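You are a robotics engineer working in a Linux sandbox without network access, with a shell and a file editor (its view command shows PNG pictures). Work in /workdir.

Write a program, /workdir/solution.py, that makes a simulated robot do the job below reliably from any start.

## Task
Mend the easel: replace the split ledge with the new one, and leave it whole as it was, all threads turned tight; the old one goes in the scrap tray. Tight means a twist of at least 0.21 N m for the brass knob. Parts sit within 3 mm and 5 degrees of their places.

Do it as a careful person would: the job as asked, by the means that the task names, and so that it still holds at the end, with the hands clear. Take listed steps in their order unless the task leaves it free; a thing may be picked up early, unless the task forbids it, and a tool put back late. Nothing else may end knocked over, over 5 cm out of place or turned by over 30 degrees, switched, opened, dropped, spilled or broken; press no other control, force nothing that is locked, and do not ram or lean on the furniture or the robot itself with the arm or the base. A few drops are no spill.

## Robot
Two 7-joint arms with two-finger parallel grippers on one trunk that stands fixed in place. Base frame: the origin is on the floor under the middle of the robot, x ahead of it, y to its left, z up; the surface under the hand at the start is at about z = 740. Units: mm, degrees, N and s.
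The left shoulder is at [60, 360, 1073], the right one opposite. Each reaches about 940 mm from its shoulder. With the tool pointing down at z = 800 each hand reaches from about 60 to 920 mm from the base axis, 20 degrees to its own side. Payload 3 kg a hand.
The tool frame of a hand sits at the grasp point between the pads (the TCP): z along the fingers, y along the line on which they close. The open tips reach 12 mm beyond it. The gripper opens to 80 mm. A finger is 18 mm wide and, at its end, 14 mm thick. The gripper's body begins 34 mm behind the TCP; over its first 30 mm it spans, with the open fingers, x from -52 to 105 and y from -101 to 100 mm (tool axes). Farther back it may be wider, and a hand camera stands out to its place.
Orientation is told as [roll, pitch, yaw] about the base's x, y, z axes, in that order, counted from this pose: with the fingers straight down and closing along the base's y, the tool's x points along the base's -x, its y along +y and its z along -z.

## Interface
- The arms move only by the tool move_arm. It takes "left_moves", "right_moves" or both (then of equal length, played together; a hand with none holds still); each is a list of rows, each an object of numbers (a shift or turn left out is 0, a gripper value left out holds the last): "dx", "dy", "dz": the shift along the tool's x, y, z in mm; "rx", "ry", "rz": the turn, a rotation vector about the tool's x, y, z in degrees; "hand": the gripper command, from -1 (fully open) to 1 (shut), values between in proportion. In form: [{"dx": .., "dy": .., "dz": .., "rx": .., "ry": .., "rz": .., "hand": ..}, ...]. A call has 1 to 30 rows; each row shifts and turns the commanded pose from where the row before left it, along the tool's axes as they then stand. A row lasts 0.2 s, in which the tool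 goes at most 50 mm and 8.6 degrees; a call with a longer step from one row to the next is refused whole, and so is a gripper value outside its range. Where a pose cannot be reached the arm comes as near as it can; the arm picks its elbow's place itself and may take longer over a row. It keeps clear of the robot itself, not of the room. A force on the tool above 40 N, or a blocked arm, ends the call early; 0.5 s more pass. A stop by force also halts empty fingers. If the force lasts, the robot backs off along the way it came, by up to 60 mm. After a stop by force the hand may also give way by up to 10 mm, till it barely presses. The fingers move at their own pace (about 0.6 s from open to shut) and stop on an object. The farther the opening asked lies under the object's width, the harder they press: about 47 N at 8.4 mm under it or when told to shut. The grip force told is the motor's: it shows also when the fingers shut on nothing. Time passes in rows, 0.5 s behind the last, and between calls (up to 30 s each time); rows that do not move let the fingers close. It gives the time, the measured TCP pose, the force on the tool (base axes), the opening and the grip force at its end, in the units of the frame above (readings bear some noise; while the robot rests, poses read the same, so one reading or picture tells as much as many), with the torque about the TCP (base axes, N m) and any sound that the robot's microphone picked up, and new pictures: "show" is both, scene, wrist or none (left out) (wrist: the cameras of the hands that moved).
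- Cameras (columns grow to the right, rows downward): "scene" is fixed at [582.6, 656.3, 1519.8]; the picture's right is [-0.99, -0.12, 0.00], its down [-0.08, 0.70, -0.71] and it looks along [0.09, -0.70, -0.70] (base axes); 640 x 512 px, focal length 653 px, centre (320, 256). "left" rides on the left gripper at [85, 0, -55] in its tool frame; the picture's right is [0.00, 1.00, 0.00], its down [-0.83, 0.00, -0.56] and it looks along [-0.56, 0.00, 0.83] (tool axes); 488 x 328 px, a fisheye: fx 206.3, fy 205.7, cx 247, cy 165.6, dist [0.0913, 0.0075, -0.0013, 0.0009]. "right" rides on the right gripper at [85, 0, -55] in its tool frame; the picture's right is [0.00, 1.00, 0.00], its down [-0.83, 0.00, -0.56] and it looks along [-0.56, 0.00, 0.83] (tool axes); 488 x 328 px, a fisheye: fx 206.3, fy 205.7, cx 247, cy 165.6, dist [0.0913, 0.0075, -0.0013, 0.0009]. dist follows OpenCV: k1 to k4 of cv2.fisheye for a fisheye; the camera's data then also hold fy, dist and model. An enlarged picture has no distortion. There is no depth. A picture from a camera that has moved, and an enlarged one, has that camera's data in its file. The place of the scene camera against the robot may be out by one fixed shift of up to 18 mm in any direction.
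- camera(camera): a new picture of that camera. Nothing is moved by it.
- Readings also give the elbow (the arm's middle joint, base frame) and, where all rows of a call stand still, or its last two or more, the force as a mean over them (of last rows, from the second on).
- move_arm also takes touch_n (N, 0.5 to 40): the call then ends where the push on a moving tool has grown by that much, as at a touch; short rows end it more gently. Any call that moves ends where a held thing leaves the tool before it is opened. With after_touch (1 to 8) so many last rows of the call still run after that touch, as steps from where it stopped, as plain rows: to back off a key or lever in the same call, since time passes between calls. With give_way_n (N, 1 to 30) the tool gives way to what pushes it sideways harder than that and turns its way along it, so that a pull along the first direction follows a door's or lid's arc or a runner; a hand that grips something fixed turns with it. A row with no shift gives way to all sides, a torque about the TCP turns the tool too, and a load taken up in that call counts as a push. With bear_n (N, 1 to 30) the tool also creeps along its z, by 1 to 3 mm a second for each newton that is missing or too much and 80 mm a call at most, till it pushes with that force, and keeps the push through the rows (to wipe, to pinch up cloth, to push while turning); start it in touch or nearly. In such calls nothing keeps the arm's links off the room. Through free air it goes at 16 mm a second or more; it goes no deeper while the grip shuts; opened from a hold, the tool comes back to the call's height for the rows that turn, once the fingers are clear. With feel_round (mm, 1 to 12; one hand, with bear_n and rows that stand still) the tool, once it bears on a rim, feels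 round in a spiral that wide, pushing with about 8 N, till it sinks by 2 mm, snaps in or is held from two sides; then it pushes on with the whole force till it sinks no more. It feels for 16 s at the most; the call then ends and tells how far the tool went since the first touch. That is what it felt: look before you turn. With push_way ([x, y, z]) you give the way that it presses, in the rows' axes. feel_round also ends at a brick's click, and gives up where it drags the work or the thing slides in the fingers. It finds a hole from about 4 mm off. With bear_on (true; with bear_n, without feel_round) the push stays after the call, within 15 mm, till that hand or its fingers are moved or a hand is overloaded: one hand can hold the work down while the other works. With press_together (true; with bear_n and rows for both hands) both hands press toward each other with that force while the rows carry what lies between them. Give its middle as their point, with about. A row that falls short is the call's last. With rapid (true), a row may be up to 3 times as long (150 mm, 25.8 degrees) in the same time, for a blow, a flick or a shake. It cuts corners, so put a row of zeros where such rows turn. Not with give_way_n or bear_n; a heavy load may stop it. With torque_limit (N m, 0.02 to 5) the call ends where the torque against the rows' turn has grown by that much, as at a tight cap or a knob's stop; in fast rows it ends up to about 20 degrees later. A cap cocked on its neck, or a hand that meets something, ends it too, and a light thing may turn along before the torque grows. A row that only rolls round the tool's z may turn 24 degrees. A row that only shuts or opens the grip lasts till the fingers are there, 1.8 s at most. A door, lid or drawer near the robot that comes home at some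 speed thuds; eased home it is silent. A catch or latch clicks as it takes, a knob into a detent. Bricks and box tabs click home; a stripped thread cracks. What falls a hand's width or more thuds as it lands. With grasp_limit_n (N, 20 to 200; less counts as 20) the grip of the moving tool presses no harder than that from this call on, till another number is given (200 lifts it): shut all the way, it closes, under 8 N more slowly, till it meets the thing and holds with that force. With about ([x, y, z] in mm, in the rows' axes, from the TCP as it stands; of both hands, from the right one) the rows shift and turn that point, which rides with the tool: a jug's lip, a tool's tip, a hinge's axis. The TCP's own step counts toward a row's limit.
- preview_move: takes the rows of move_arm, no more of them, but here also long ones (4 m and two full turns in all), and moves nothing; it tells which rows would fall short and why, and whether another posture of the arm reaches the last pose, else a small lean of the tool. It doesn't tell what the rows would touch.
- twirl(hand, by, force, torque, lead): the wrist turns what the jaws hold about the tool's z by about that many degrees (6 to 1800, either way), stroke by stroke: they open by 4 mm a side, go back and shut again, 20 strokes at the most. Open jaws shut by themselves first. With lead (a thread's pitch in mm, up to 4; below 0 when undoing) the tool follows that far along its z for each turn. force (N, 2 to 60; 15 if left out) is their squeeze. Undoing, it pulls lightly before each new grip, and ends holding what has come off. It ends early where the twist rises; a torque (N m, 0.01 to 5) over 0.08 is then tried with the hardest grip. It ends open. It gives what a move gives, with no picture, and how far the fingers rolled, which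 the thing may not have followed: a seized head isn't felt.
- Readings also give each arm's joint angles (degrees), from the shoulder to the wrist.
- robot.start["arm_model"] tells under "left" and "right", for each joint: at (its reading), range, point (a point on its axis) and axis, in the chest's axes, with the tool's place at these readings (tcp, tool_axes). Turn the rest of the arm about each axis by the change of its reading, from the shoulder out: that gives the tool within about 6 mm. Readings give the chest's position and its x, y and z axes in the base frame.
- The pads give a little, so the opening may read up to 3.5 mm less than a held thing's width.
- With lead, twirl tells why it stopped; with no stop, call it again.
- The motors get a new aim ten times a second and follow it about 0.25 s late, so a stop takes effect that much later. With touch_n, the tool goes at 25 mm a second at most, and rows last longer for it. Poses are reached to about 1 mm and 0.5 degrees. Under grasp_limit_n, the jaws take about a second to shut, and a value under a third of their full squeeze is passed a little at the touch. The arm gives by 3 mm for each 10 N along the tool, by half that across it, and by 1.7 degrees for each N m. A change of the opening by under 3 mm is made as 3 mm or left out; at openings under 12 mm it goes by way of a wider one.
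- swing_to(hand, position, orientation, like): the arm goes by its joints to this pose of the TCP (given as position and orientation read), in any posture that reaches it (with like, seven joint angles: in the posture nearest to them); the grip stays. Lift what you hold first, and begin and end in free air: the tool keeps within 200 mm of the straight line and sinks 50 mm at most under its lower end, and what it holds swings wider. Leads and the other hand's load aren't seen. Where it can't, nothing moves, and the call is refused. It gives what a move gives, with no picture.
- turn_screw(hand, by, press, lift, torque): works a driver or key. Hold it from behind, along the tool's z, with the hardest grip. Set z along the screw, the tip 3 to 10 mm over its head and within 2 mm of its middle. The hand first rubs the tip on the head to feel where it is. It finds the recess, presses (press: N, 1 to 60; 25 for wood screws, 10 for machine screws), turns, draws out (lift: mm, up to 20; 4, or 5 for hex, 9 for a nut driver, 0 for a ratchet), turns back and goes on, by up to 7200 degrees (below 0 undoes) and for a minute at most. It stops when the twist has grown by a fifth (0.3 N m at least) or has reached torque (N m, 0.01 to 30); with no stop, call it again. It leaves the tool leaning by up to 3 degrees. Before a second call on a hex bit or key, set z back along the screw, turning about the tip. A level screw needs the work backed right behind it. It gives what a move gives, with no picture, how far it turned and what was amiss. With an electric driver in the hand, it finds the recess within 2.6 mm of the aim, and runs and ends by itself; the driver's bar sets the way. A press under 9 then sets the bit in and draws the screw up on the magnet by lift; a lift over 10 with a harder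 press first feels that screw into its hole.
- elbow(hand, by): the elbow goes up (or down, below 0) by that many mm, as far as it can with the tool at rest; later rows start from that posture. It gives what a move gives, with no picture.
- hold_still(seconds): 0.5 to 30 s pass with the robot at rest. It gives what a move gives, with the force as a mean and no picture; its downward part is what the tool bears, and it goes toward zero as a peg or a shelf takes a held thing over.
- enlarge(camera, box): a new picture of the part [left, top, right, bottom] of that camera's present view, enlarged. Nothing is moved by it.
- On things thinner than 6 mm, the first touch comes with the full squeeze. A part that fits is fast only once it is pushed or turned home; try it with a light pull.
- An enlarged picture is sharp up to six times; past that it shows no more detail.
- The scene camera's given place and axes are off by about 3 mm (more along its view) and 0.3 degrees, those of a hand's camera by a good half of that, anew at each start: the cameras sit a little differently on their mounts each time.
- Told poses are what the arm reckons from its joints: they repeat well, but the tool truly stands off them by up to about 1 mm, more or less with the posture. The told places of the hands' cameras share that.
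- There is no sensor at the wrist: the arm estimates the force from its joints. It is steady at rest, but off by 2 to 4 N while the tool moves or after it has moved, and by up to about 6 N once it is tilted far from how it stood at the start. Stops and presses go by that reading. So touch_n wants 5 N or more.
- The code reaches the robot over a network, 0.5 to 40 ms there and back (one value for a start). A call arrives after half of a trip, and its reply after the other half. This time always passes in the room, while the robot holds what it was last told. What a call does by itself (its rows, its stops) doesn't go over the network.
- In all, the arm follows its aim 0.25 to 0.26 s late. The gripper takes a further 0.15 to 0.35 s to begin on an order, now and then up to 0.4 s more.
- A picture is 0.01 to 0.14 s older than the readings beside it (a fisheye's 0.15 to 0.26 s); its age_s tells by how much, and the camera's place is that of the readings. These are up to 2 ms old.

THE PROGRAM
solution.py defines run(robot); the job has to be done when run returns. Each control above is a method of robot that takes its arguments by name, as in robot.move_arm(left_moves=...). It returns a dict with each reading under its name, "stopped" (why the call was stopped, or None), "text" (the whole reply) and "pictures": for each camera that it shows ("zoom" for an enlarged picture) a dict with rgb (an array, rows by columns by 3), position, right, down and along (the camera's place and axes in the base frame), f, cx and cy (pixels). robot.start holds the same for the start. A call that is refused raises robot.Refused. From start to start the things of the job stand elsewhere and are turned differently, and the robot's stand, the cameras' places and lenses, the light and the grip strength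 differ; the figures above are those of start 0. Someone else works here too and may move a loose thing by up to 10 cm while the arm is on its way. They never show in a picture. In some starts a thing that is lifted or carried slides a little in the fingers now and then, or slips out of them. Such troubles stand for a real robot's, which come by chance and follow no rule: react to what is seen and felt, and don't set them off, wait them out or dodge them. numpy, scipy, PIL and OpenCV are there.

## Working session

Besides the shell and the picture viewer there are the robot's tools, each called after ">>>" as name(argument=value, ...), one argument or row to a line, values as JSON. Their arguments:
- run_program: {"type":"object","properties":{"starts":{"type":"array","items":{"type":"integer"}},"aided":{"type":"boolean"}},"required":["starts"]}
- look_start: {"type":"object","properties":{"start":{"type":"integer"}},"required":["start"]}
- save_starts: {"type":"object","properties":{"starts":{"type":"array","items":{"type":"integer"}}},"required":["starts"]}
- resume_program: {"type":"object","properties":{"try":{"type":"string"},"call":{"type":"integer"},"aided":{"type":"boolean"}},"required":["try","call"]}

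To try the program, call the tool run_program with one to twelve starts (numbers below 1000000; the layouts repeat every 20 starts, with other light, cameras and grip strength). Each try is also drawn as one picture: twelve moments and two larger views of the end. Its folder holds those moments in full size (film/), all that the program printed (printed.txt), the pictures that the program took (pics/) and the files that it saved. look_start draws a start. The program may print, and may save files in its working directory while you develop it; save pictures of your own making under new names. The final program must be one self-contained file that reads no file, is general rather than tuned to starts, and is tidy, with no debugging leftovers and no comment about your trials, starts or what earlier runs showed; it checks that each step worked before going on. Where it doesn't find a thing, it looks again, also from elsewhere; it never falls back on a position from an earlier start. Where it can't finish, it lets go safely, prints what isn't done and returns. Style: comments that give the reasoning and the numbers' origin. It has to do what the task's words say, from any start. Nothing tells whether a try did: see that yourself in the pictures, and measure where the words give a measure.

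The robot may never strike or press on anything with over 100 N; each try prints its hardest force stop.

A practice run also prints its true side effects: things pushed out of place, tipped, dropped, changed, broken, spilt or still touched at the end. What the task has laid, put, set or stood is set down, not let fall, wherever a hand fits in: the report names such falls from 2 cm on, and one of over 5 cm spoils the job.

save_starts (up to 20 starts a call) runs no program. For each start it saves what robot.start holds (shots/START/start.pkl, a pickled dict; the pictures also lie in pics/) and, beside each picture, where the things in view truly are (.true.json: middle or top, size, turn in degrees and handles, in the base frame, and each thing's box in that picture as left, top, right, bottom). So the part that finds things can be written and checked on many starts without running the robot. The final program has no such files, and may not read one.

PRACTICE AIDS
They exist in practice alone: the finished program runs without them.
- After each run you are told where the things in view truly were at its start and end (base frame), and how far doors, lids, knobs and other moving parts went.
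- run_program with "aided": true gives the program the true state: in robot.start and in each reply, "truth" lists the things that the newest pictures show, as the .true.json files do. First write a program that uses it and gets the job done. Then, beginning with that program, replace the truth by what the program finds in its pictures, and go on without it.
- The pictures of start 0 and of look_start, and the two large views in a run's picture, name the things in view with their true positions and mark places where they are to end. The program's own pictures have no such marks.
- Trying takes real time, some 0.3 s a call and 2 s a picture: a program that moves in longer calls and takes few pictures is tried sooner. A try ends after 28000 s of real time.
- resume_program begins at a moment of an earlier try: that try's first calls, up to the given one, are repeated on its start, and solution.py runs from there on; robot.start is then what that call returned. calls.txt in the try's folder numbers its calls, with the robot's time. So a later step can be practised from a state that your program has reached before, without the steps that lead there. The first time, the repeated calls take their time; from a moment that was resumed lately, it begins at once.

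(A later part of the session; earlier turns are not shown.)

```bash
cd /workdir; ls; wc -l src/*.py solution.py; cat src/50_job.py
```

```text
__pycache__
dev
pics
runs
shots
solution.py
src
start0
   170 src/10_geometry.py
    55 src/20_parts.py
   220 src/30_vision.py
   178 src/40_arm.py
   685 src/50_job.py
  1362 solution.py
  2670 total
# ---------------------------------------------------------------------------
# The job.
# ---------------------------------------------------------------------------
ON_EASEL, LOOSE, HELD, LOST = "on the easel", "loose", "held", "lost"
TIGHT = 0.21  # N m, as the task says
SURE = 0.5  # share of a part's outline that lies on edges in a true match from close by
FAIR = 0.3  # the same for the easel, many of whose edges are wood on wood
LIKELY = 0.2  # a match from afar that is worth a closer look
TRIES = 6
STROKE = 180.0  # of the wrist at a knob, well within the last joint's range
LIGHT_GRIP = 22.5  # 4.5 mm under a knob's width across its flats: about half the full squeeze


class GiveUp(Exception):
    pass


class Grip:
    """A way to hold a part: the tool's pose in its frame, and the width that the fingers close on."""

    def __init__(self, at, yaw, width, room=18):
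        self.pose, self.width, self.opening = pose(at, yaw) @ DOWN, width, width + room
        self.failures = 0

    def hand(self, at):
        return hand_shape(self.opening), at @ self.pose


def grips_across(x, ys, z, width, side=1):
    """Each hand starts with its camera on its own side, where its last joint is near mid range."""
    return [Grip((x, side * y, z), side * yaw, width) for y in ys for yaw in (-90, 90)]


def ledge_grips(side):
    """By front lip and rib; where the hand has no room for that, lengthwise by an end block."""
    ends = [Grip((-17, y, 27), yaw, 18, room=12) for y in (-71, 71) for yaw in (0, 180)]
    return grips_across(-20, (8, -28, 28), 27, 30, side) + ends


class Part:
    """A part, what is believed of it, and how it is handled.

    seat: its place on the easel. grips: the first is for work at the easel. park: where it is
    best laid meanwhile, from the easel. rest: how it lies on a level top. sweep: the turn about
    the vertical after which its outline is the same.
    """

    def __init__(self, name, shape, seat, grips, park=(-120, 200), rest=np.eye(4), sweep=360):
        self.name, self.shape, self.seat, self.grips = name, shape, pose(seat), grips
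        self.park, self.rest, self.turns = park, rest, np.arange(-sweep / 2, sweep / 2, 4)
        self.model = alone(shape)
        self.place, self.pose, self.grip, self.in_hand = ON_EASEL, None, grips[0], None

    def freedom(self, wanted):
        """A knob's turn doesn't show, and it is too stubby to show a small lean."""
        return SHIFTING if self.shape is KNOB else wanted


def around(model, T, margin):
    """Points that a picture has to take in to show the model with a margin."""
    points = np.vstack([apply(T @ offset, shape.points[::5]) for shape, offset in model])
    return np.vstack([points + step for step in margin * np.vstack([np.eye(3)[:2], -np.eye(3)[:2]])])


def upright(T):
    return pose(T[:3, 3], yaw_of(T))


def best(fits):
    return max(fits, key=lambda fit: fit[1])


class Job:
    def __init__(self, robot):
        readings = dict(robot.start)
        self.left, self.right = Arm(robot, "left", readings), Arm(robot, "right", readings)
        # Ledges and canvas are held 8 mm off their middle: only so does the hand, with its
        # box on one side, go down between the rods.
        self.old = Part("split ledge", LEDGE, (0, 0, 36), ledge_grips(-1))
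        self.new = Part("new ledge", LEDGE, (0, 0, 36), ledge_grips(1))
        self.new.place = LOST
        self.canvas = Part("canvas", CANVAS, (-19.5, 0, 50), grips_across(0, (8, -20, 40, -45), 83, 16),
                           (-160, 0), sweep=180)
        # Its 7 mm lip, 43 mm from the back edge, makes the holder lean on a table.
        self.holder = Part("canvas holder", HOLDER, (0, 0, 140), grips_across(-11, (0, -35, 35), 17, 48),
                           (-130, 330), pose((0, 0, 2.1), turn=(0, 9.5, 0)))
        self.crown = Part("crown bar", CROWN, (0, 0, 172), grips_across(0, (0, -40, 40), 13.5, 24),
                          (-160, 160), sweep=180)
        self.knobs = [Part(f"{name} knob", KNOB, (0, side * ROD_Y, KNOB_Z),
                           [Grip((0, 0, 19), yaw, 28) for yaw in range(-90, 270, 45)], (x, 380), sweep=1)
                      for name, side, x in (("left", 1, 10), ("right", -1, -50))]
        self.parts = [self.old, self.new, self.canvas, self.holder, self.crown, *self.knobs]
        self.easel = self.home = self.tray = self.leaflet = None
        self.overviews, self.mat_tint, self.bad_spots = [], None, []

    # ----- what is known -----

    @property
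    def floor(self):
        return BOARD_Z if self.easel is None else self.easel[2, 3]

    def assembly(self, without=None):
        seated = [(part.shape, part.seat) for part in self.parts if part.place == ON_EASEL and part is not without]
        return [(FOOT, np.eye(4)), (RODS, np.eye(4))] + seated

    def things(self, without=None, easel=True):
        """All that is known to stand about, as (shape, pose)."""
        found = [(part.shape, part.pose) for part in self.parts if part.place == LOOSE and part is not without]
        found += [(shape, T) for shape, T in ((TRAY, self.tray), (LEAFLET, self.leaflet)) if T is not None]
        if easel and self.easel is not None:
            found += [(shape, self.easel @ seat) for shape, seat in self.assembly(without)]
        return found

    def obstacles(self):
        # Anything may have been shifted meanwhile, so the board counts as covered with low parts.
        return self.things() + [(LITTER, pose((0, 0, self.floor)))]

    def go(self, arm, target):
        arm.travel(target, self.obstacles())

    def withdraw(self, arm):
        """Straight up, till the hand is above everything."""
        rise = arm.clear_height([arm.pose], self.obstacles()) - arm.pose[2, 3]
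        if rise > 2:
            arm.rise(rise, pace=20)

    def rest(self, arm):
        """Out of the other arm's way, and low, which keeps the forearm off shelves beside the table."""
        self.withdraw(arm)
        self.go(arm, self.home @ pose((-100, 300 * arm.side, 140), -90 * arm.side) @ DOWN)

    # ----- finding things -----

    def overview(self, arm, centre, yaw, reach, blockers):
        """A picture of the board within reach of the centre, from high enough to pass over anything on it."""
        self.go(arm, pose((*arm.within_reach(centre), self.floor + 300), yaw - 90 * arm.side) @ DOWN)
        corners = [(centre[0] + x, centre[1] + y, self.floor) for x in (-reach, reach) for y in (-reach, reach)]
        return arm.look(corners, blockers)

    def hunt(self, arm, model, start, turns, blockers, freedom=SLIDING, reach=130):
        """Yields poses worth a closer look: round the start, then from other sides, then farther off."""
        for x, y, yaw in (0, 0, 0), (0, 0, 90), (0, 0, -90), (0, 200, 0), (0, -200, 0), (-150, 0, 0), (150, 0, 0):
            centre = shifted(start, (x, y, 0))
            view = self.overview(arm, centre[:2, 3], yaw, reach + 70, blockers)
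            fits = [refine(model, T, [view], SLIDING, (5, 3, 2)) for T in search(model, centre, [view], reach, turns)]
            fits = [refine(model, T, [view], freedom, (3, 2, 1.5)) for T, _ in fits]
            for T, share in sorted(fits, key=lambda fit: -fit[1])[:2]:
                if share > LIKELY:
                    yield T

    def examine(self, arm, model, guess, freedom, blockers, margin=12):
        """Fits the model near the guess in a new picture; returns pose, share and picture."""
        view = arm.look(around(model, guess, margin), blockers)
        T, share = refine(model, guess, [view], freedom)
        if share < SURE + 0.15:
            near = search(model, guess, [view], margin + 4, np.arange(-8, 9, 2), cell=1.0, keep=2)
            T, share = best([(T, share)] + [refine(model, G, [view], freedom) for G in near])
        if freedom[2].any():
            # A fit can catch on neighbouring edges a little nearer or farther.
            ray = apply(T, model[-1][1][:3, 3]) - view.eye
            others = [shifted(T, step * ray / norm(ray)) for step in (-3, 3)]
            T, share = best([(T, share)] + [refine(model, G, [view], freedom, (1.3, 0.9, 0.9)) for G in others])
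        return T, share, view

    def see_easel(self, arm, station=(-30, 0, 265)):
        """Finds the easel afresh, which is light and may have shifted, with the TCP at the station."""
        def guesses():
            yield self.easel
            if arm.load:  # it would hide too much
                self.park(arm)
            yield from self.hunt(arm, self.assembly(), self.easel, np.arange(-40, 41, 4), self.things(easel=False))
        for guess in guesses():
            self.go(arm, guess @ pose(station, -90 * arm.side) @ DOWN)
            freedom = SLIDING if arm.calibrated else UPRIGHT
            T, share, view = self.examine(arm, self.assembly(), guess, freedom, self.things(easel=False))
            if share > FAIR:
                self.easel = T
                return view
        raise GiveUp("the easel wasn't found")

    def survey(self):
        """Finds the easel roughly, gets the right arm out of the way, calibrates the left camera and looks round."""
        arm = self.left
        model, start = self.assembly(), pose((600, 10, BOARD_Z))  # the middle of where both arms reach
        views = [arm.lens, self.right.lens]
        for station in (600, 160), (480, 160), (720, 160), None:
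            guesses = search(model, start, views, 220, np.arange(-40, 41, 5), cell=3)
            self.home, share = best(refine(model, T, views, SLIDING, (6, 4, 3)) for T in guesses)
            if share > LIKELY or station is None:
                break
            views = [self.overview(arm, station, 0, 300, ())]
        self.easel = self.home
        self.right.rise(min(1020 - self.right.pose[2, 3], 0))
        self.rest(self.right)
        self.calibrate(arm)
        self.settle_height(arm, self.feel_floor(arm))
        self.home = self.easel
        self.find_leaflet(arm)
        self.map_mat(arm)
        self.new.pose = shifted(self.home, (30, 190, 0))  # the search begins on the left arm's part of the board
        self.find(arm, self.new)

    def calibrate(self, arm):
        """Finds how the camera truly sits on the hand, from the easel as seen at three rolls of the hand.

        The camera's error turns with the hand and the easel's doesn't, so least squares parts them.
        """
        self.see_easel(arm, (0, 0, 270))
        top = self.easel @ pose((0, 0, 170))
        rows, seen = [], []
        for yaw in 0, 90, -90:
            self.go(arm, self.easel @ pose((0, 0, 270), yaw - 90 * arm.side) @ DOWN)
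            T, share, _ = self.examine(arm, self.assembly(), self.easel, FREE, self.things(easel=False))
            if share < FAIR:
                raise Setback("the easel didn't show well enough to calibrate the camera")
            R, lever = arm.pose[:3, :3], (top - arm.pose)[:3, 3]
            swing = np.radians(np.cross(R.T, lever).T)
            rows.append(np.hstack([np.eye(6), -np.block([[R, swing], [0 * R, R]])]))
            seen.append([*(apply(T, (0, 0, 170)) - top[:3, 3]), *turn_of(T @ inv(top))])
        weight = np.tile([1 / 0.2] * 3 + [1 / 0.15] * 3, len(rows))  # a fit is good to 0.2 mm and 0.15 degrees
        prior = np.diag([0.01] * 6 + [1 / 2] * 3 + [1 / 0.2] * 3)  # the camera to 2 mm and 0.2 degrees
        error = np.linalg.lstsq(np.vstack([np.vstack(rows) * weight[:, None], prior]),
                                np.r_[np.ravel(seen) * weight, np.zeros(12)], rcond=None)[0]
        arm.camera_error = pose(error[6:9], turn=error[9:]) @ arm.camera_error
        self.easel = pose(self.easel[:3, 3] + error[:3], yaw_of(self.easel) + error[5])

    def feel_floor(self, arm):
        """The true height of the board, from a touch on the crown bar."""
        top = self.easel @ self.crown.seat @ pose((0, 0, CROWN.high[2] + TIP), -90) @ DOWN
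        arm.set_fingers(4)
        self.go(arm, top)
        arm.move(shifted(top, (0, 0, 10)))
        arm.feel_to(shifted(top, (0, 0, -9)))
        error = arm.pose[2, 3] - top[2, 3]
        self.withdraw(arm)
        arm.set_fingers(80)
        if abs(error) > 7:
            raise Setback("the crown bar wasn't felt where it was seen")
        return self.floor + error

    def settle_height(self, arm, floor):
        """Rolling tells nothing of the camera's place along the tool; the board's true height does."""
        arm.camera_error = pose((0, 0, self.floor - floor)) @ arm.camera_error
        self.easel = shifted(self.easel, (0, 0, floor - self.floor))
        arm.calibrated = True

    def find_leaflet(self, arm):
        """The leaflet stands behind the board, where the hand could meet it."""
        model, views = [(LEAFLET, pose(turn=(0, 30, 0)))], [arm.lens, self.right.lens]
        starts = [shifted(self.home, (230, y, 0)) for y in range(-200, 201, 100)]
        for station in 0, 200, None:
            guesses = [T for start in starts
                       for T in search(model, start, views, 70, np.arange(-30, 31, 2), cell=5, keep=2)]
            T, share = best(refine(model, T, views, SLIDING, (20, 14, 10, 7, 5, 5)) for T in guesses)
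            if share > SURE - 0.05:
                self.leaflet = T @ model[0][1]
            if self.leaflet is not None or station is None:
                return
            self.go(arm, self.home @ pose((-120, station, 400)) @ DOWN)
            views = [arm.look(around(model, starts[2], 150), self.things())]

    def map_mat(self, arm):
        """Pictures that tell where the mat lies bare. Its colour is taken from round the easel's foot."""
        self.overviews = [self.overview(arm, apply(self.home, (-80, y, 0))[:2], 0, 220, self.things())
                          for y in (130, 330)]
        ring = np.array([(x, y, 0) for x in range(-100, 90, 5) for y in range(-100, 115, 5)
                         if max(abs(x + 5) - 55, abs(y) - 85) > 15])
        self.mat_tint = np.nanmedian(self.tints(apply(self.home, ring)), axis=0)

    def tints(self, points):
        """Colour without brightness at points of the board; not a number where no overview shows them."""
        tints = np.full((len(points), 2), np.nan)
        for view in self.overviews:
            seen = view.free(points)
            r, g, b = np.log(view.sample(cv2.blur(view.rgb, (3, 3)), view.project(points)) + 20.0).T
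            tints[seen] = np.c_[r - g, g - b][seen]
        return tints

    def find_tray(self, arm):
        start = shifted(self.home, (-100, -220, 0))  # the search begins on the right arm's part of the board
        self.tray = None
        for guess in self.hunt(arm, alone(TRAY), start, np.arange(-90, 90, 4), self.things()):
            T, share, _ = self.examine(arm, alone(TRAY), guess, SLIDING, self.things())
< truncated lines 300-375 >
...target) > 2.5:
            raise Setback(f"something was in the way to the {part.name}")
        grip.failures -= 1
        self.see_between_fingers(arm, part)
        target = part.pose @ part.grip.pose
        if norm((target - arm.pose)[:3, 3]) > 0.7:
            arm.move(target, pace=2, touch_n=TOUCH_N)

    def see_between_fingers(self, arm, part):
        T, share, _ = self.examine(arm, part.model, part.pose, part.freedom(UPRIGHT), self.things(part), 6)
        if share < SURE or norm((T - part.pose)[:3, 3]) > 7:
            raise Setback(f"the {part.name} was no longer where it had been seen")
        part.pose = T
        if part.shape is KNOB:  # on a round thing, any grip is the first
            part.pose, part.grip = pose(T[:3, 3], yaw_of(arm.pose) + 90), part.grips[0]

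    def clasp(self, arm, part):
        arm.set_fingers(0)
        if not -4.5 < arm.opening - part.grip.width < 2:
            raise Setback(f"the fingers didn't close on the {part.name} as they should")

    def lift(self, arm, part):
        """Lifts what the fingers have closed on, clear of the rods if it is on them."""
        seated = part.place == ON_EASEL
        part.in_hand = inv(arm.pose) @ part.pose
        part.in_hand[1, 3] -= (part.in_hand @ part.grip.pose)[1, 3]  # the fingers centre it
        arm.load, part.place = part, HELD
        if seated:
            self.draw_off(arm)
        self.withdraw(arm)

    def draw_off(self, arm):
        """Straight up along the rods. A part that binds would lift the easel, so it is eased sideways then."""
        part = arm.load
        bottom = apply(arm.pose @ part.in_hand, part.shape.points)[:, 2].min()
        target = shifted(arm.pose, (0, 0, max(self.floor + STUD_TOP + 6 - bottom, 1)))
        for ease in (0, 0), (1, 0), (-1, 0), (0, 1), (0, -1):
            if arm.feel_to(shifted(target, (*ease, 0)), pace=5) < 3:
                return
        raise GiveUp(f"the {part.name} binds on the rods")

    def pick(self, arm, part):
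        if arm.load is not part:
            self.reach_round(arm, part)
            self.clasp(arm, part)
            self.lift(arm, part)

    def free_spots(self, arm, part):
        """Bare pieces of mat where the hand fits, now and at the later steps; those near the part's own first."""
        others = self.things(part)
        later = [ledge.grips[0].hand(self.easel @ ledge.seat) for ledge in (self.old, self.new)]
        later += [other.grip.hand(other.pose) for other in self.parts if other.place == LOOSE]
        low, high = part.shape.low - 6, part.shape.high + 6
        patch = np.array([(x, y, 0) for x in np.linspace(low[0], high[0], 5) for y in np.linspace(low[1], high[1], 9)])
        spots = [(x, y, yaw) for x in range(-220, 110, 10) for y in range(-100, 420, 10) for yaw in (0, -90, 90)]
        for x, y, yaw in sorted(spots, key=lambda spot: norm(np.subtract(spot[:2], part.park)) + abs(spot[2])):
            spot = self.home @ pose((x, y, 0), yaw)
            T = spot @ part.rest
            hands = [part.grip.hand(T), part.grips[0].hand(T)]
            if (all(arm.suits(H) and np.allclose(arm.within_reach(H[:2, 3]), H[:2, 3]) for _, H in hands)
                    and all(norm((T - bad)[:2, 3]) > 50 for bad in self.bad_spots)
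                    and np.mean(norm(self.tints(apply(spot, patch)) - self.mat_tint) < 0.15) > 0.95
                    and gap([(part.shape, T)], others + later) > 15 and gap(hands, others) > 10):
                yield T

    def set_down(self, arm, T):
        """Lowers the held part till it is felt to rest at T, and lets go."""
        part = arm.load
        self.go(arm, T @ inv(part.in_hand))
        self.see_load(arm)
        target = T @ inv(part.in_hand)
        if arm.feel_to(shifted(target, (0, 0, 8)), pace=5) < 3:
            arm.feel_to(shifted(target, (0, 0, -14)))
        if arm.pose[2, 3] - target[2, 3] > 6:
            raise Setback(f"the {part.name} met something on its way down")
        self.let_go(arm, LOOSE)

    def let_go(self, arm, place):
        part = arm.load
        arm.load, part.place, part.pose = None, place, arm.pose @ part.in_hand
        for grip in part.grips:
            grip.failures = 0
        arm.set_fingers(part.grip.opening)
        self.withdraw(arm)

    def park(self, arm):
        part = arm.load
        spot = next(self.free_spots(arm, part), None)
        if spot is None:
            raise GiveUp(f"there is no room to lay down the {part.name}")
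        try:
            self.set_down(arm, spot)
        except Setback:
            if arm.load:
                self.bad_spots.append(spot)
            raise

    # ----- the knobs -----

    def begin_stroke(self, arm, knob, way):
        """Takes the open fingers round the knob to where the last joint has a stroke before it; way 1 tightens.

        The hand follows the knob's height but keeps its axis: an error in centring it anew would
        walk the light easel on by twice that error at each stroke.
        """
        arm.set_fingers(knob.grip.opening)
        arm.roll(arm.roll_now - way * STROKE / 2)
        self.see_between_fingers(arm, knob)
        knob.seat[2, 3] = knob.pose[2, 3] - self.floor
        x, y, z = (inv(arm.pose) @ knob.pose @ knob.grip.pose)[:3, 3]
        pull = max(1 - 2 / max(np.hypot(x, y), 1e-6), 0)  # only what is over 2 mm
        arm.play([{"dx": pull * x, "dy": pull * y, "dz": z}, {}])

    def comes_off(self, arm, idle):
        """A light pull. A knob that its thread holds stays put, or else brings the easel's 5 N along."""
        start = arm.pose
        arm.play([{"dz": -2.5}, {}, {}])
        if arm.pose[2, 3] - start[2, 3] < 1.2:
            arm.play([{"dz": 2.5}])
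            return False
        arm.rise(4, pace=2)
        if idle - arm.read("ft_force")[2] < 2.5:
            return True
        arm.feel_to(start)
        return False

    def unscrew(self, arm, knob):
        self.reach_round(arm, knob)
        for stroke in range(24):  # twice what its six turns take
            self.begin_stroke(arm, knob, -1)
            in_hand, idle, turn = inv(arm.pose) @ knob.pose, arm.read("ft_force")[2], STROKE
            if stroke % 4 == 0 and knob.seat[2, 3] < KNOB_Z + 1.5:
                # It takes the hardest grip to break it loose, and a push to keep the easel from turning.
                self.clasp(arm, knob)
                arm.play([{"dz": 2}] + [{"rz": -6}] * 8 + [{"dz": -2}])
                turn -= 48
            arm.set_fingers(LIGHT_GRIP)  # which slips harmlessly at the thread's end
            arm.roll(-turn)
            if knob.seat[2, 3] > KNOB_Z + 4.5 or stroke > 11:
                self.clasp(arm, knob)
                if self.comes_off(arm, idle):
                    knob.pose, knob.seat[2, 3] = arm.pose @ in_hand, KNOB_Z
                    self.lift(arm, knob)
                    return
        raise Setback(f"the {knob.name} didn't come off")

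    def start_thread(self, arm, knob):
        target = self.line_up(arm, knob)
        arm.move(shifted(target, (0, 0, 14)), pace=5)
        arm.feel_to(shifted(target, (0, 0, 1)), pace=1.5)
        # Its thread takes about 6 mm above the seat; 9 mm above, it stands on the stud's tip.
        if not 3.5 < arm.pose[2, 3] - target[2, 3] < 7.7:
            raise Setback(f"the {knob.name} missed its stud")
        arm.play([{"dz": 0.1, "rz": 8}] * 8, about=knob.in_hand[:3, 3].tolist())
        arm.load, knob.place, knob.pose = None, ON_EASEL, arm.pose @ knob.in_hand
        arm.set_fingers(knob.grip.opening)
        arm.move(knob.pose @ knob.grip.pose, pace=2)

    def tighten(self, arm, knob):
        """A slow stroke with the hardest grip, whose pads slip before the thread suffers. Returns the twist."""
        def step(by, push=0.0):
            arm.play([{"rz": by, "dz": push}, {}, {}])
            return arm.read("wrist_torque")[2]
        idle = np.mean([step(2) for _ in range(6)])
        self.clasp(arm, knob)
        arm.play([{"dz": 1.5}])  # the push keeps the easel from turning
        twists = []
        while len(twists) < 24 and (len(twists) < 12 or np.mean(twists[-8:]) < TIGHT + 0.03):
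            twists.append(step(7) - idle)
        arm.play([{"dz": -1.5}])
        self.twists = np.array(twists)
        # The pads ride over the head's twelve corners, and the knob keeps the twist of the peaks.
        return np.percentile(twists[-12:], 75)

    # ----- the steps -----

    def take_off(self, part):
        arm = self.left
        if part.place == LOST:
            self.find(arm, part)
        if part.place == ON_EASEL and part.shape is KNOB:
            self.unscrew(arm, part)
        if part.place != LOOSE:
            self.pick(arm, part)
            self.park(arm)

    def scrap(self, part):
        arm = self.right

        def in_tray():
            if part.place != LOOSE or self.tray is None:
                return False
            points = apply(inv(self.tray) @ part.pose, part.shape.points)
            return (np.abs(points[:, :2]) < TRAY.high[:2]).all() and points[:, 2].min() < 10
        if not arm.calibrated:
            self.rest(self.left)
            floor = self.floor
            self.calibrate(arm)
            self.settle_height(arm, floor)
        if part.place == LOST:
            self.find(arm, part)
        if not in_tray():
            self.pick(arm, part)
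            self.find_tray(arm)
            self.set_down(arm, self.tray @ pose((15, 0, 4)))  # the ledge and the open fingers in its middle
            self.find(arm, part)
        if not in_tray():
            raise Setback(f"the {part.name} didn't end in the tray")
        self.rest(arm)

    def line_up(self, arm, part):
        """Measures easel and held part in the same camera, and returns the tool's pose at the seat."""
        self.pick(arm, part)
        if part.grip is not part.grips[0]:
            self.park(arm)
            self.pick(arm, part)
        height = STUD_TOP + PASS_OVER + part.grip.pose[2, 3] - part.shape.low[2]
        # Beside the rods, so that the part doesn't hide them.
        view = self.see_easel(arm, (0, part.seat[1, 3], height) if part.shape is KNOB else (-90, 0, height))
        if arm.load is None:
            raise Setback("the easel had shifted")
        # The parts have play on the rods, so the last word on where to aim comes from the rods alone.
        view.blockers += [(shape, self.easel @ seat, 1.0) for shape, seat in self.assembly()[2:]]
        T, share = refine(alone(RODS), self.easel, [view], SLIDING, (1.3, 0.9, 0.7))
        if share > FAIR and norm((T - self.easel)[:3, 3]) < 1.5:
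            self.easel = T
        measured = self.see_load(arm)
        target = self.easel @ part.seat @ inv(part.in_hand)
        if not measured or not arm.suits(target) or gap([(hand_shape(part.grip.opening), target)], self.things()) < 1.5:
            self.park(arm)
            raise Setback(f"the {part.name} sat badly in the fingers")
        return target

    def put_on(self, part):
        arm = self.left
        if part.place == LOST:
            self.find(arm, part)
        if part.place != ON_EASEL:
            target = self.line_up(arm, part)
            self.go(arm, target)
            if part is self.canvas:
                # Near the groove's back it carries the holder, whose weight lies far back, without tipping it.
                target = shifted(target, self.easel[:3, 0] * 1.0)
                levels = [(12, 5)]
            else:
                # Slowly where it first meets the studs and the rods.
                levels = [(STUD_TOP + 5 - part.seat[2, 3], 5), (166 - part.seat[2, 3], 2), (6, 5)]
            for height, pace in levels:
                if height > 0 and arm.feel_to(shifted(target, (0, 0, height)), pace) > 2:
                    break
            arm.feel_to(shifted(target, (0, 0, -5)))
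            short = arm.pose[2, 3] - target[2, 3]
            if abs(short) > 2.5:
                self.draw_off(arm)
                raise Setback(f"the {part.name} stopped {short:+.0f} mm from the height of its seat")
            self.let_go(arm, ON_EASEL)
        if not self.is_seated(arm, part):
            raise Setback(f"the {part.name} didn't show in its place")

    def screw_on(self, knob):
        arm = self.left
        if knob.place == LOST:
            self.find(arm, knob)
        if knob.place == ON_EASEL:
            self.reach_round(arm, knob)
        else:
            self.start_thread(arm, knob)
        for stroke in range(20):
            self.begin_stroke(arm, knob, 1)
            height = knob.seat[2, 3] - KNOB_Z
            if height > 0.7 and stroke < 13:
                arm.set_fingers(LIGHT_GRIP)
                arm.roll(STROKE)
            elif height > 2:
                self.unscrew(arm, knob)
                raise Setback(f"the {knob.name} didn't run down its thread")
            elif self.tighten(arm, knob) > TIGHT + 0.02:
                arm.set_fingers(knob.grip.opening)
                self.withdraw(arm)
                return
        raise Setback(f"the {knob.name} didn't come tight")

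    def back_off(self):
        for arm in self.left, self.right:
            if arm.load is None and arm.read("grip_force") > 5:
                arm.set_fingers(min(arm.opening + 18, 80))
            self.withdraw(arm)

    def persist(self, step, *parts):
        for tries_left in reversed(range(TRIES)):
            try:
                return step(*parts)
            except Setback as setback:
                if not tries_left:
                    raise
                print(f"Trying again: {setback}.")
                self.back_off()

    def stand_down(self):
        """Lays down what is held, and takes the hands clear."""
        for arm in self.left, self.right:
            with suppress(Setback, GiveUp):
                self.back_off()
                if arm.load:
                    self.persist(self.park, arm)

    def do(self):
        steps = [("find the things", self.survey)]
        steps += [(f"take off the {part.name}", self.take_off, part)
                  for part in (*self.knobs, self.crown, self.holder, self.canvas)]
        steps += [("lay the split ledge in the scrap tray", self.scrap, self.old)]
        steps += [(f"put on the {part.name}", self.put_on, part)
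                  for part in (self.new, self.canvas, self.holder, self.crown)]
        steps += [(f"screw the {knob.name} tight", self.screw_on, knob) for knob in self.knobs]
        steps += [("take the hand clear", self.rest, self.left)]
        for done, (_, *step) in enumerate(steps):
            try:
                self.persist(*step)
            except (Setback, GiveUp) as reason:
                self.stand_down()
                print(f"Stopped, as {reason}. Not done: {'; '.join(name for name, *_ in steps[done:])}.")
                return
        print("The easel is mended, and the split ledge lies in the scrap tray.")


def run(robot):
    Job(robot).do()
```

```bash
cd /workdir; cat src/10_geometry.py src/20_parts.py
```

```text
from contextlib import suppress
from functools import lru_cache

import cv2
import numpy as np
from scipy.spatial.transform import Rotation

# ---------------------------------------------------------------------------
# Poses are 4x4 matrices in mm; angles are in degrees.
# ---------------------------------------------------------------------------


def pose(at=(0, 0, 0), yaw=0.0, turn=None):
    T = np.eye(4)
    T[:3, :3] = Rotation.from_rotvec([0, 0, yaw] if turn is None else turn, degrees=True).as_matrix()
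    T[:3, 3] = at
    return T


def inv(T):
    out = np.eye(4)
    out[:3, :3] = T[:3, :3].T
    out[:3, 3] = -T[:3, :3].T @ T[:3, 3]
    return out


def apply(T, points):
    return np.asarray(points, float) @ T[:3, :3].T + T[:3, 3]


def turn_of(T):
    return Rotation.from_matrix(T[:3, :3]).as_rotvec(degrees=True)


def yaw_of(T):
    """Heading of a part, from its long (y) axis."""
    return np.degrees(np.arctan2(-T[0, 1], T[1, 1]))


def tilt_of(T):
    return np.degrees(np.arccos(np.clip(T[2, 2], -1, 1)))


def wrap(angle):
    return (angle + 180) % 360 - 180


def shifted(T, by):
    return pose(by) @ T


def norm(v):
    return np.linalg.norm(v, axis=-1)


class Shape:
    """A solid of boxes (x0, x1, y0, y1, z0, z1) and upright posts (x, y, r, z0, z1).

    Holes are given like posts and only add their rims to the outline.
    """

    def __init__(self, boxes=(), posts=(), holes=(), spacing=2.0):
        self.boxes = np.array(boxes, float).reshape(-1, 3, 2)
        self.posts = np.array(posts, float).reshape(-1, 5)
        self.spacing = spacing
        points, tangents = [], []
        for box in self.boxes:
            for axis in range(3):
                a, b = [k for k in range(3) if k != axis]
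                for i in range(2):
                    for j in range(2):
                        run = self._spread(*box[axis])
                        P = np.zeros((len(run), 3))
                        P[:, axis], P[:, a], P[:, b] = run, box[a, i], box[b, j]
                        # A crease has solid in one or three of the four quarters round it.
                        solid = sum(self.contains(P + 0.05 * (s * np.eye(3)[a] + t * np.eye(3)[b]))
                                    for s in (-1, 1) for t in (-1, 1))
                        P = P[solid % 2 == 1]
                        points.append(P)
                        tangents.append(np.tile(np.eye(3)[axis], (len(P), 1)))
        for x, y, r, z0, z1 in [*self.posts, *holes]:
            angle = self._spread(0, 2 * np.pi * r, 0.75) / r
            c, s = np.cos(angle), np.sin(angle)
            for z in (z0, z1):
                points.append(np.c_[x + r * c, y + r * s, 0 * c + z])
                tangents.append(np.c_[-s, c, 0 * c])
        self.points, self.tangents = np.vstack(points), np.vstack(tangents)
        self.low, self.high = self.points.min(0), self.points.max(0)
        self.middle = (self.low + self.high) / 2
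        self.blocks = [*self.boxes, *(np.array([(x - r, x + r), (y - r, y + r), (z0, z1)])
                                      for x, y, r, z0, z1 in self.posts)]

    def _spread(self, start, end, density=1.0):
        n = max(1, int((end - start) / (self.spacing * density)))
        return start + (np.arange(n) + 0.5) * (end - start) / n

    def contains(self, P):
        inside = np.zeros(len(P), bool)
        for box in self.boxes:
            inside |= ((P > box[:, 0]) & (P < box[:, 1])).all(1)
        for x, y, r, z0, z1 in self.posts:
            inside |= (norm(P[:, :2] - (x, y)) < r) & (P[:, 2] > z0) & (P[:, 2] < z1)
        return inside.astype(int)

    def distance(self, P):
        """Least distance from any of the points to the solid (0 inside)."""
        gaps = [norm(np.maximum(np.maximum(box[:, 0] - P, P - box[:, 1]), 0)).min() for box in self.boxes]
        for x, y, r, z0, z1 in self.posts:
            radial = np.maximum(norm(P[:, :2] - (x, y)) - r, 0)
            gaps.append(np.hypot(radial, np.maximum(np.maximum(z0 - P[:, 2], P[:, 2] - z1), 0)).min())
        return min(gaps)

    def hides(self, P, eye, margin):
        """Which of the points the solid, grown by the margin, hides from the eye."""
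        ray = eye - P
        ray = np.where(np.abs(ray) < 1e-9, 1e-9, ray)
        hidden = np.zeros(len(P), bool)
        for box in self.boxes:
            t0, t1 = (box[:, 0] - margin - P) / ray, (box[:, 1] + margin - P) / ray
            hidden |= np.maximum(np.minimum(t0, t1).max(1), 0) < np.minimum(np.maximum(t0, t1).min(1), 1)
        for x, y, r, z0, z1 in self.posts:
            offset = P[:, :2] - (x, y)
            a = (ray[:, :2] ** 2).sum(1)
            b = (offset * ray[:, :2]).sum(1)
            square = b * b - a * ((offset ** 2).sum(1) - (r + margin) ** 2)
            root = np.sqrt(np.maximum(square, 0))
            t0, t1 = (z0 - margin - P[:, 2]) / ray[:, 2], (z1 + margin - P[:, 2]) / ray[:, 2]
            enter = np.maximum(np.maximum((-b - root) / a, np.minimum(t0, t1)), 0)
            leave = np.minimum(np.minimum((-b + root) / a, np.maximum(t0, t1)), 1)
            hidden |= (square > 0) & (enter < leave)
        return hidden

    def outline(self, eye):
        """The edge points, with their directions, that an eye at this place sees."""
        points, tangents = [self.points], [self.tangents]
        for x, y, r, z0, z1 in self.posts:
            away = eye[:2] - (x, y)
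            spread = np.arccos(min(r / max(norm(away), 1e-6), 1.0))
            z = self._spread(z0, z1, 0.75)
            for angle in np.arctan2(away[1], away[0]) + np.array([-spread, spread]):
                points.append(np.c_[0 * z + x + r * np.cos(angle), 0 * z + y + r * np.sin(angle), z])
                tangents.append(np.tile([0.0, 0.0, 1.0], (len(z), 1)))
        points, tangents = np.vstack(points), np.vstack(tangents)
        seen = ~self.hides(points, eye, -0.05)
        return points[seen], tangents[seen]


def gap(bodies, others):
    """Least distance between two lists of (shape, pose), looked at up to 60 mm."""
    least = 60.0
    for a, A in bodies:
        for b, B in others:
            between = inv(B) @ A
            if norm(apply(between, a.middle) - b.middle) < (norm(a.high - a.low) + norm(b.high - b.low)) / 2 + least:
                least = min(least, b.distance(apply(between, a.points)), a.distance(apply(inv(between), b.points)))
    return least


def rise_to_clear(points, others, margin):
    """How far the points have to rise to pass over the (shape, pose) list by the margin."""
    rise = -np.inf
    for shape, T in others:
        local, up = apply(inv(T), points), np.where(np.abs(T[2, :3]) < 1e-9, 1e-9, T[2, :3])
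        for block in shape.blocks:
            t0, t1 = (block[:, 0] - margin - local) / up, (block[:, 1] + margin - local) / up
            enter, leave = np.minimum(t0, t1).max(1), np.maximum(t0, t1).min(1)
            rise = max(rise, leave[enter < leave].max(initial=-np.inf))
    return rise


# ---------------------------------------------------------------------------
# The parts, measured in enlarged pictures. Each has its origin on its
# underside, midway between the rods if it has holes for them; x points to the
# easel's back and y along it.
# ---------------------------------------------------------------------------
ROD_Y = 55.0
STUD_TOP = 193.0
KNOB_Z = 184.0  # a knob that is screwed home; its thread takes 6 mm higher
BOARD_Z = 749.0  # the 9 mm work board on a table at about 740; felt more exactly later


def both(make):
    return [make(side) for side in (-1, 1)]


def span(side, near, far):
    return sorted((side * near, side * far))


# The foot's edges are rounded, so its outline lies a little inside its 110 x 170 x 16.
FOOT = Shape(boxes=[(-59.7, 49.7, -84.7, 84.7, 0.5, 15.7)] + both(lambda s: (-32, 10, *span(s, 44, 66), 15.7, 36)),
             spacing=3.0)
RODS = Shape(posts=both(lambda s: (0, s * ROD_Y, 6, 36, 170.5)) + both(lambda s: (0, s * ROD_Y, 3, 172, 192.2)))
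LEDGE = Shape(boxes=[(-35, 13, -80, 80, 0, 14), (-35, -30, -80, 80, 14, 22), (-9.5, -5, -40, 40, 14, 22)]
              + both(lambda s: (-30, -12.2, *span(s, 62.2, 80), 14, 22)),
              holes=both(lambda s: (0, s * ROD_Y, 6.9, 0, 14)))
CANVAS = Shape(boxes=[(-8, 8, -60, 60, 0, 90)])
HOLDER = Shape(boxes=[(-35, 13, -72, 72, 0, 14), (-35, -30, -45, 45, -7, 0)],
               holes=both(lambda s: (0, s * ROD_Y, 6.9, 0, 14)))
CROWN = Shape(boxes=[(-12, 12, -72, 72, 0, 12)], holes=both(lambda s: (0, s * ROD_Y, 3.75, 0, 12)))
KNOB = Shape(posts=[(0, 0, 8, 0, 12), (0, 0, 13.8, 12, 22)], spacing=1.2)
TRAY = Shape(boxes=[(-60, 60, -115, 115, 0, 3)] + both(lambda s: (*span(s, 57, 60), -115, 115, 3, 28))
             + both(lambda s: (-57, 57, *span(s, 112, 115), 3, 28)), spacing=4.0)
LEAFLET = Shape(boxes=[(0, 1, -210, 210, 0, 297)], spacing=8.0)  # A3; it leans back by 30 degrees
LITTER = Shape(boxes=[(0, 1200, -800, 800, 0, 28)], spacing=500.0)  # as high as the tray and any lying part


@lru_cache
def hand_shape(opening):
    """The gripper in its tool frame: from the data sheet, and from pictures for the fingers."""
    half = opening / 2
    return Shape(boxes=[(-20, 20, -101, 100, -50, -34), (-32, 32, -101, 100, -100, -50),  # body
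                        (-52, -30, -21, 21, -92, -45), (30, 70, -8, 8, -105, -60),  # back box, camera arm
                        (66, 105, -16, 16, -75, -36)]  # camera
                 + both(lambda s: (-9, 9, *span(s, half, half + 15), -10, 12))
                 + both(lambda s: (-11, 11, *span(s, half + 4, half + 28), -34, -10)),
                 posts=[(0, 0, 44, -260, -112)], spacing=6.0)


@lru_cache
def finger_shape(opening):
    """What of the gripper can hide things from its own camera."""
    return Shape(boxes=np.delete(hand_shape(opening).boxes, [3, 4], axis=0), spacing=50.0)
```

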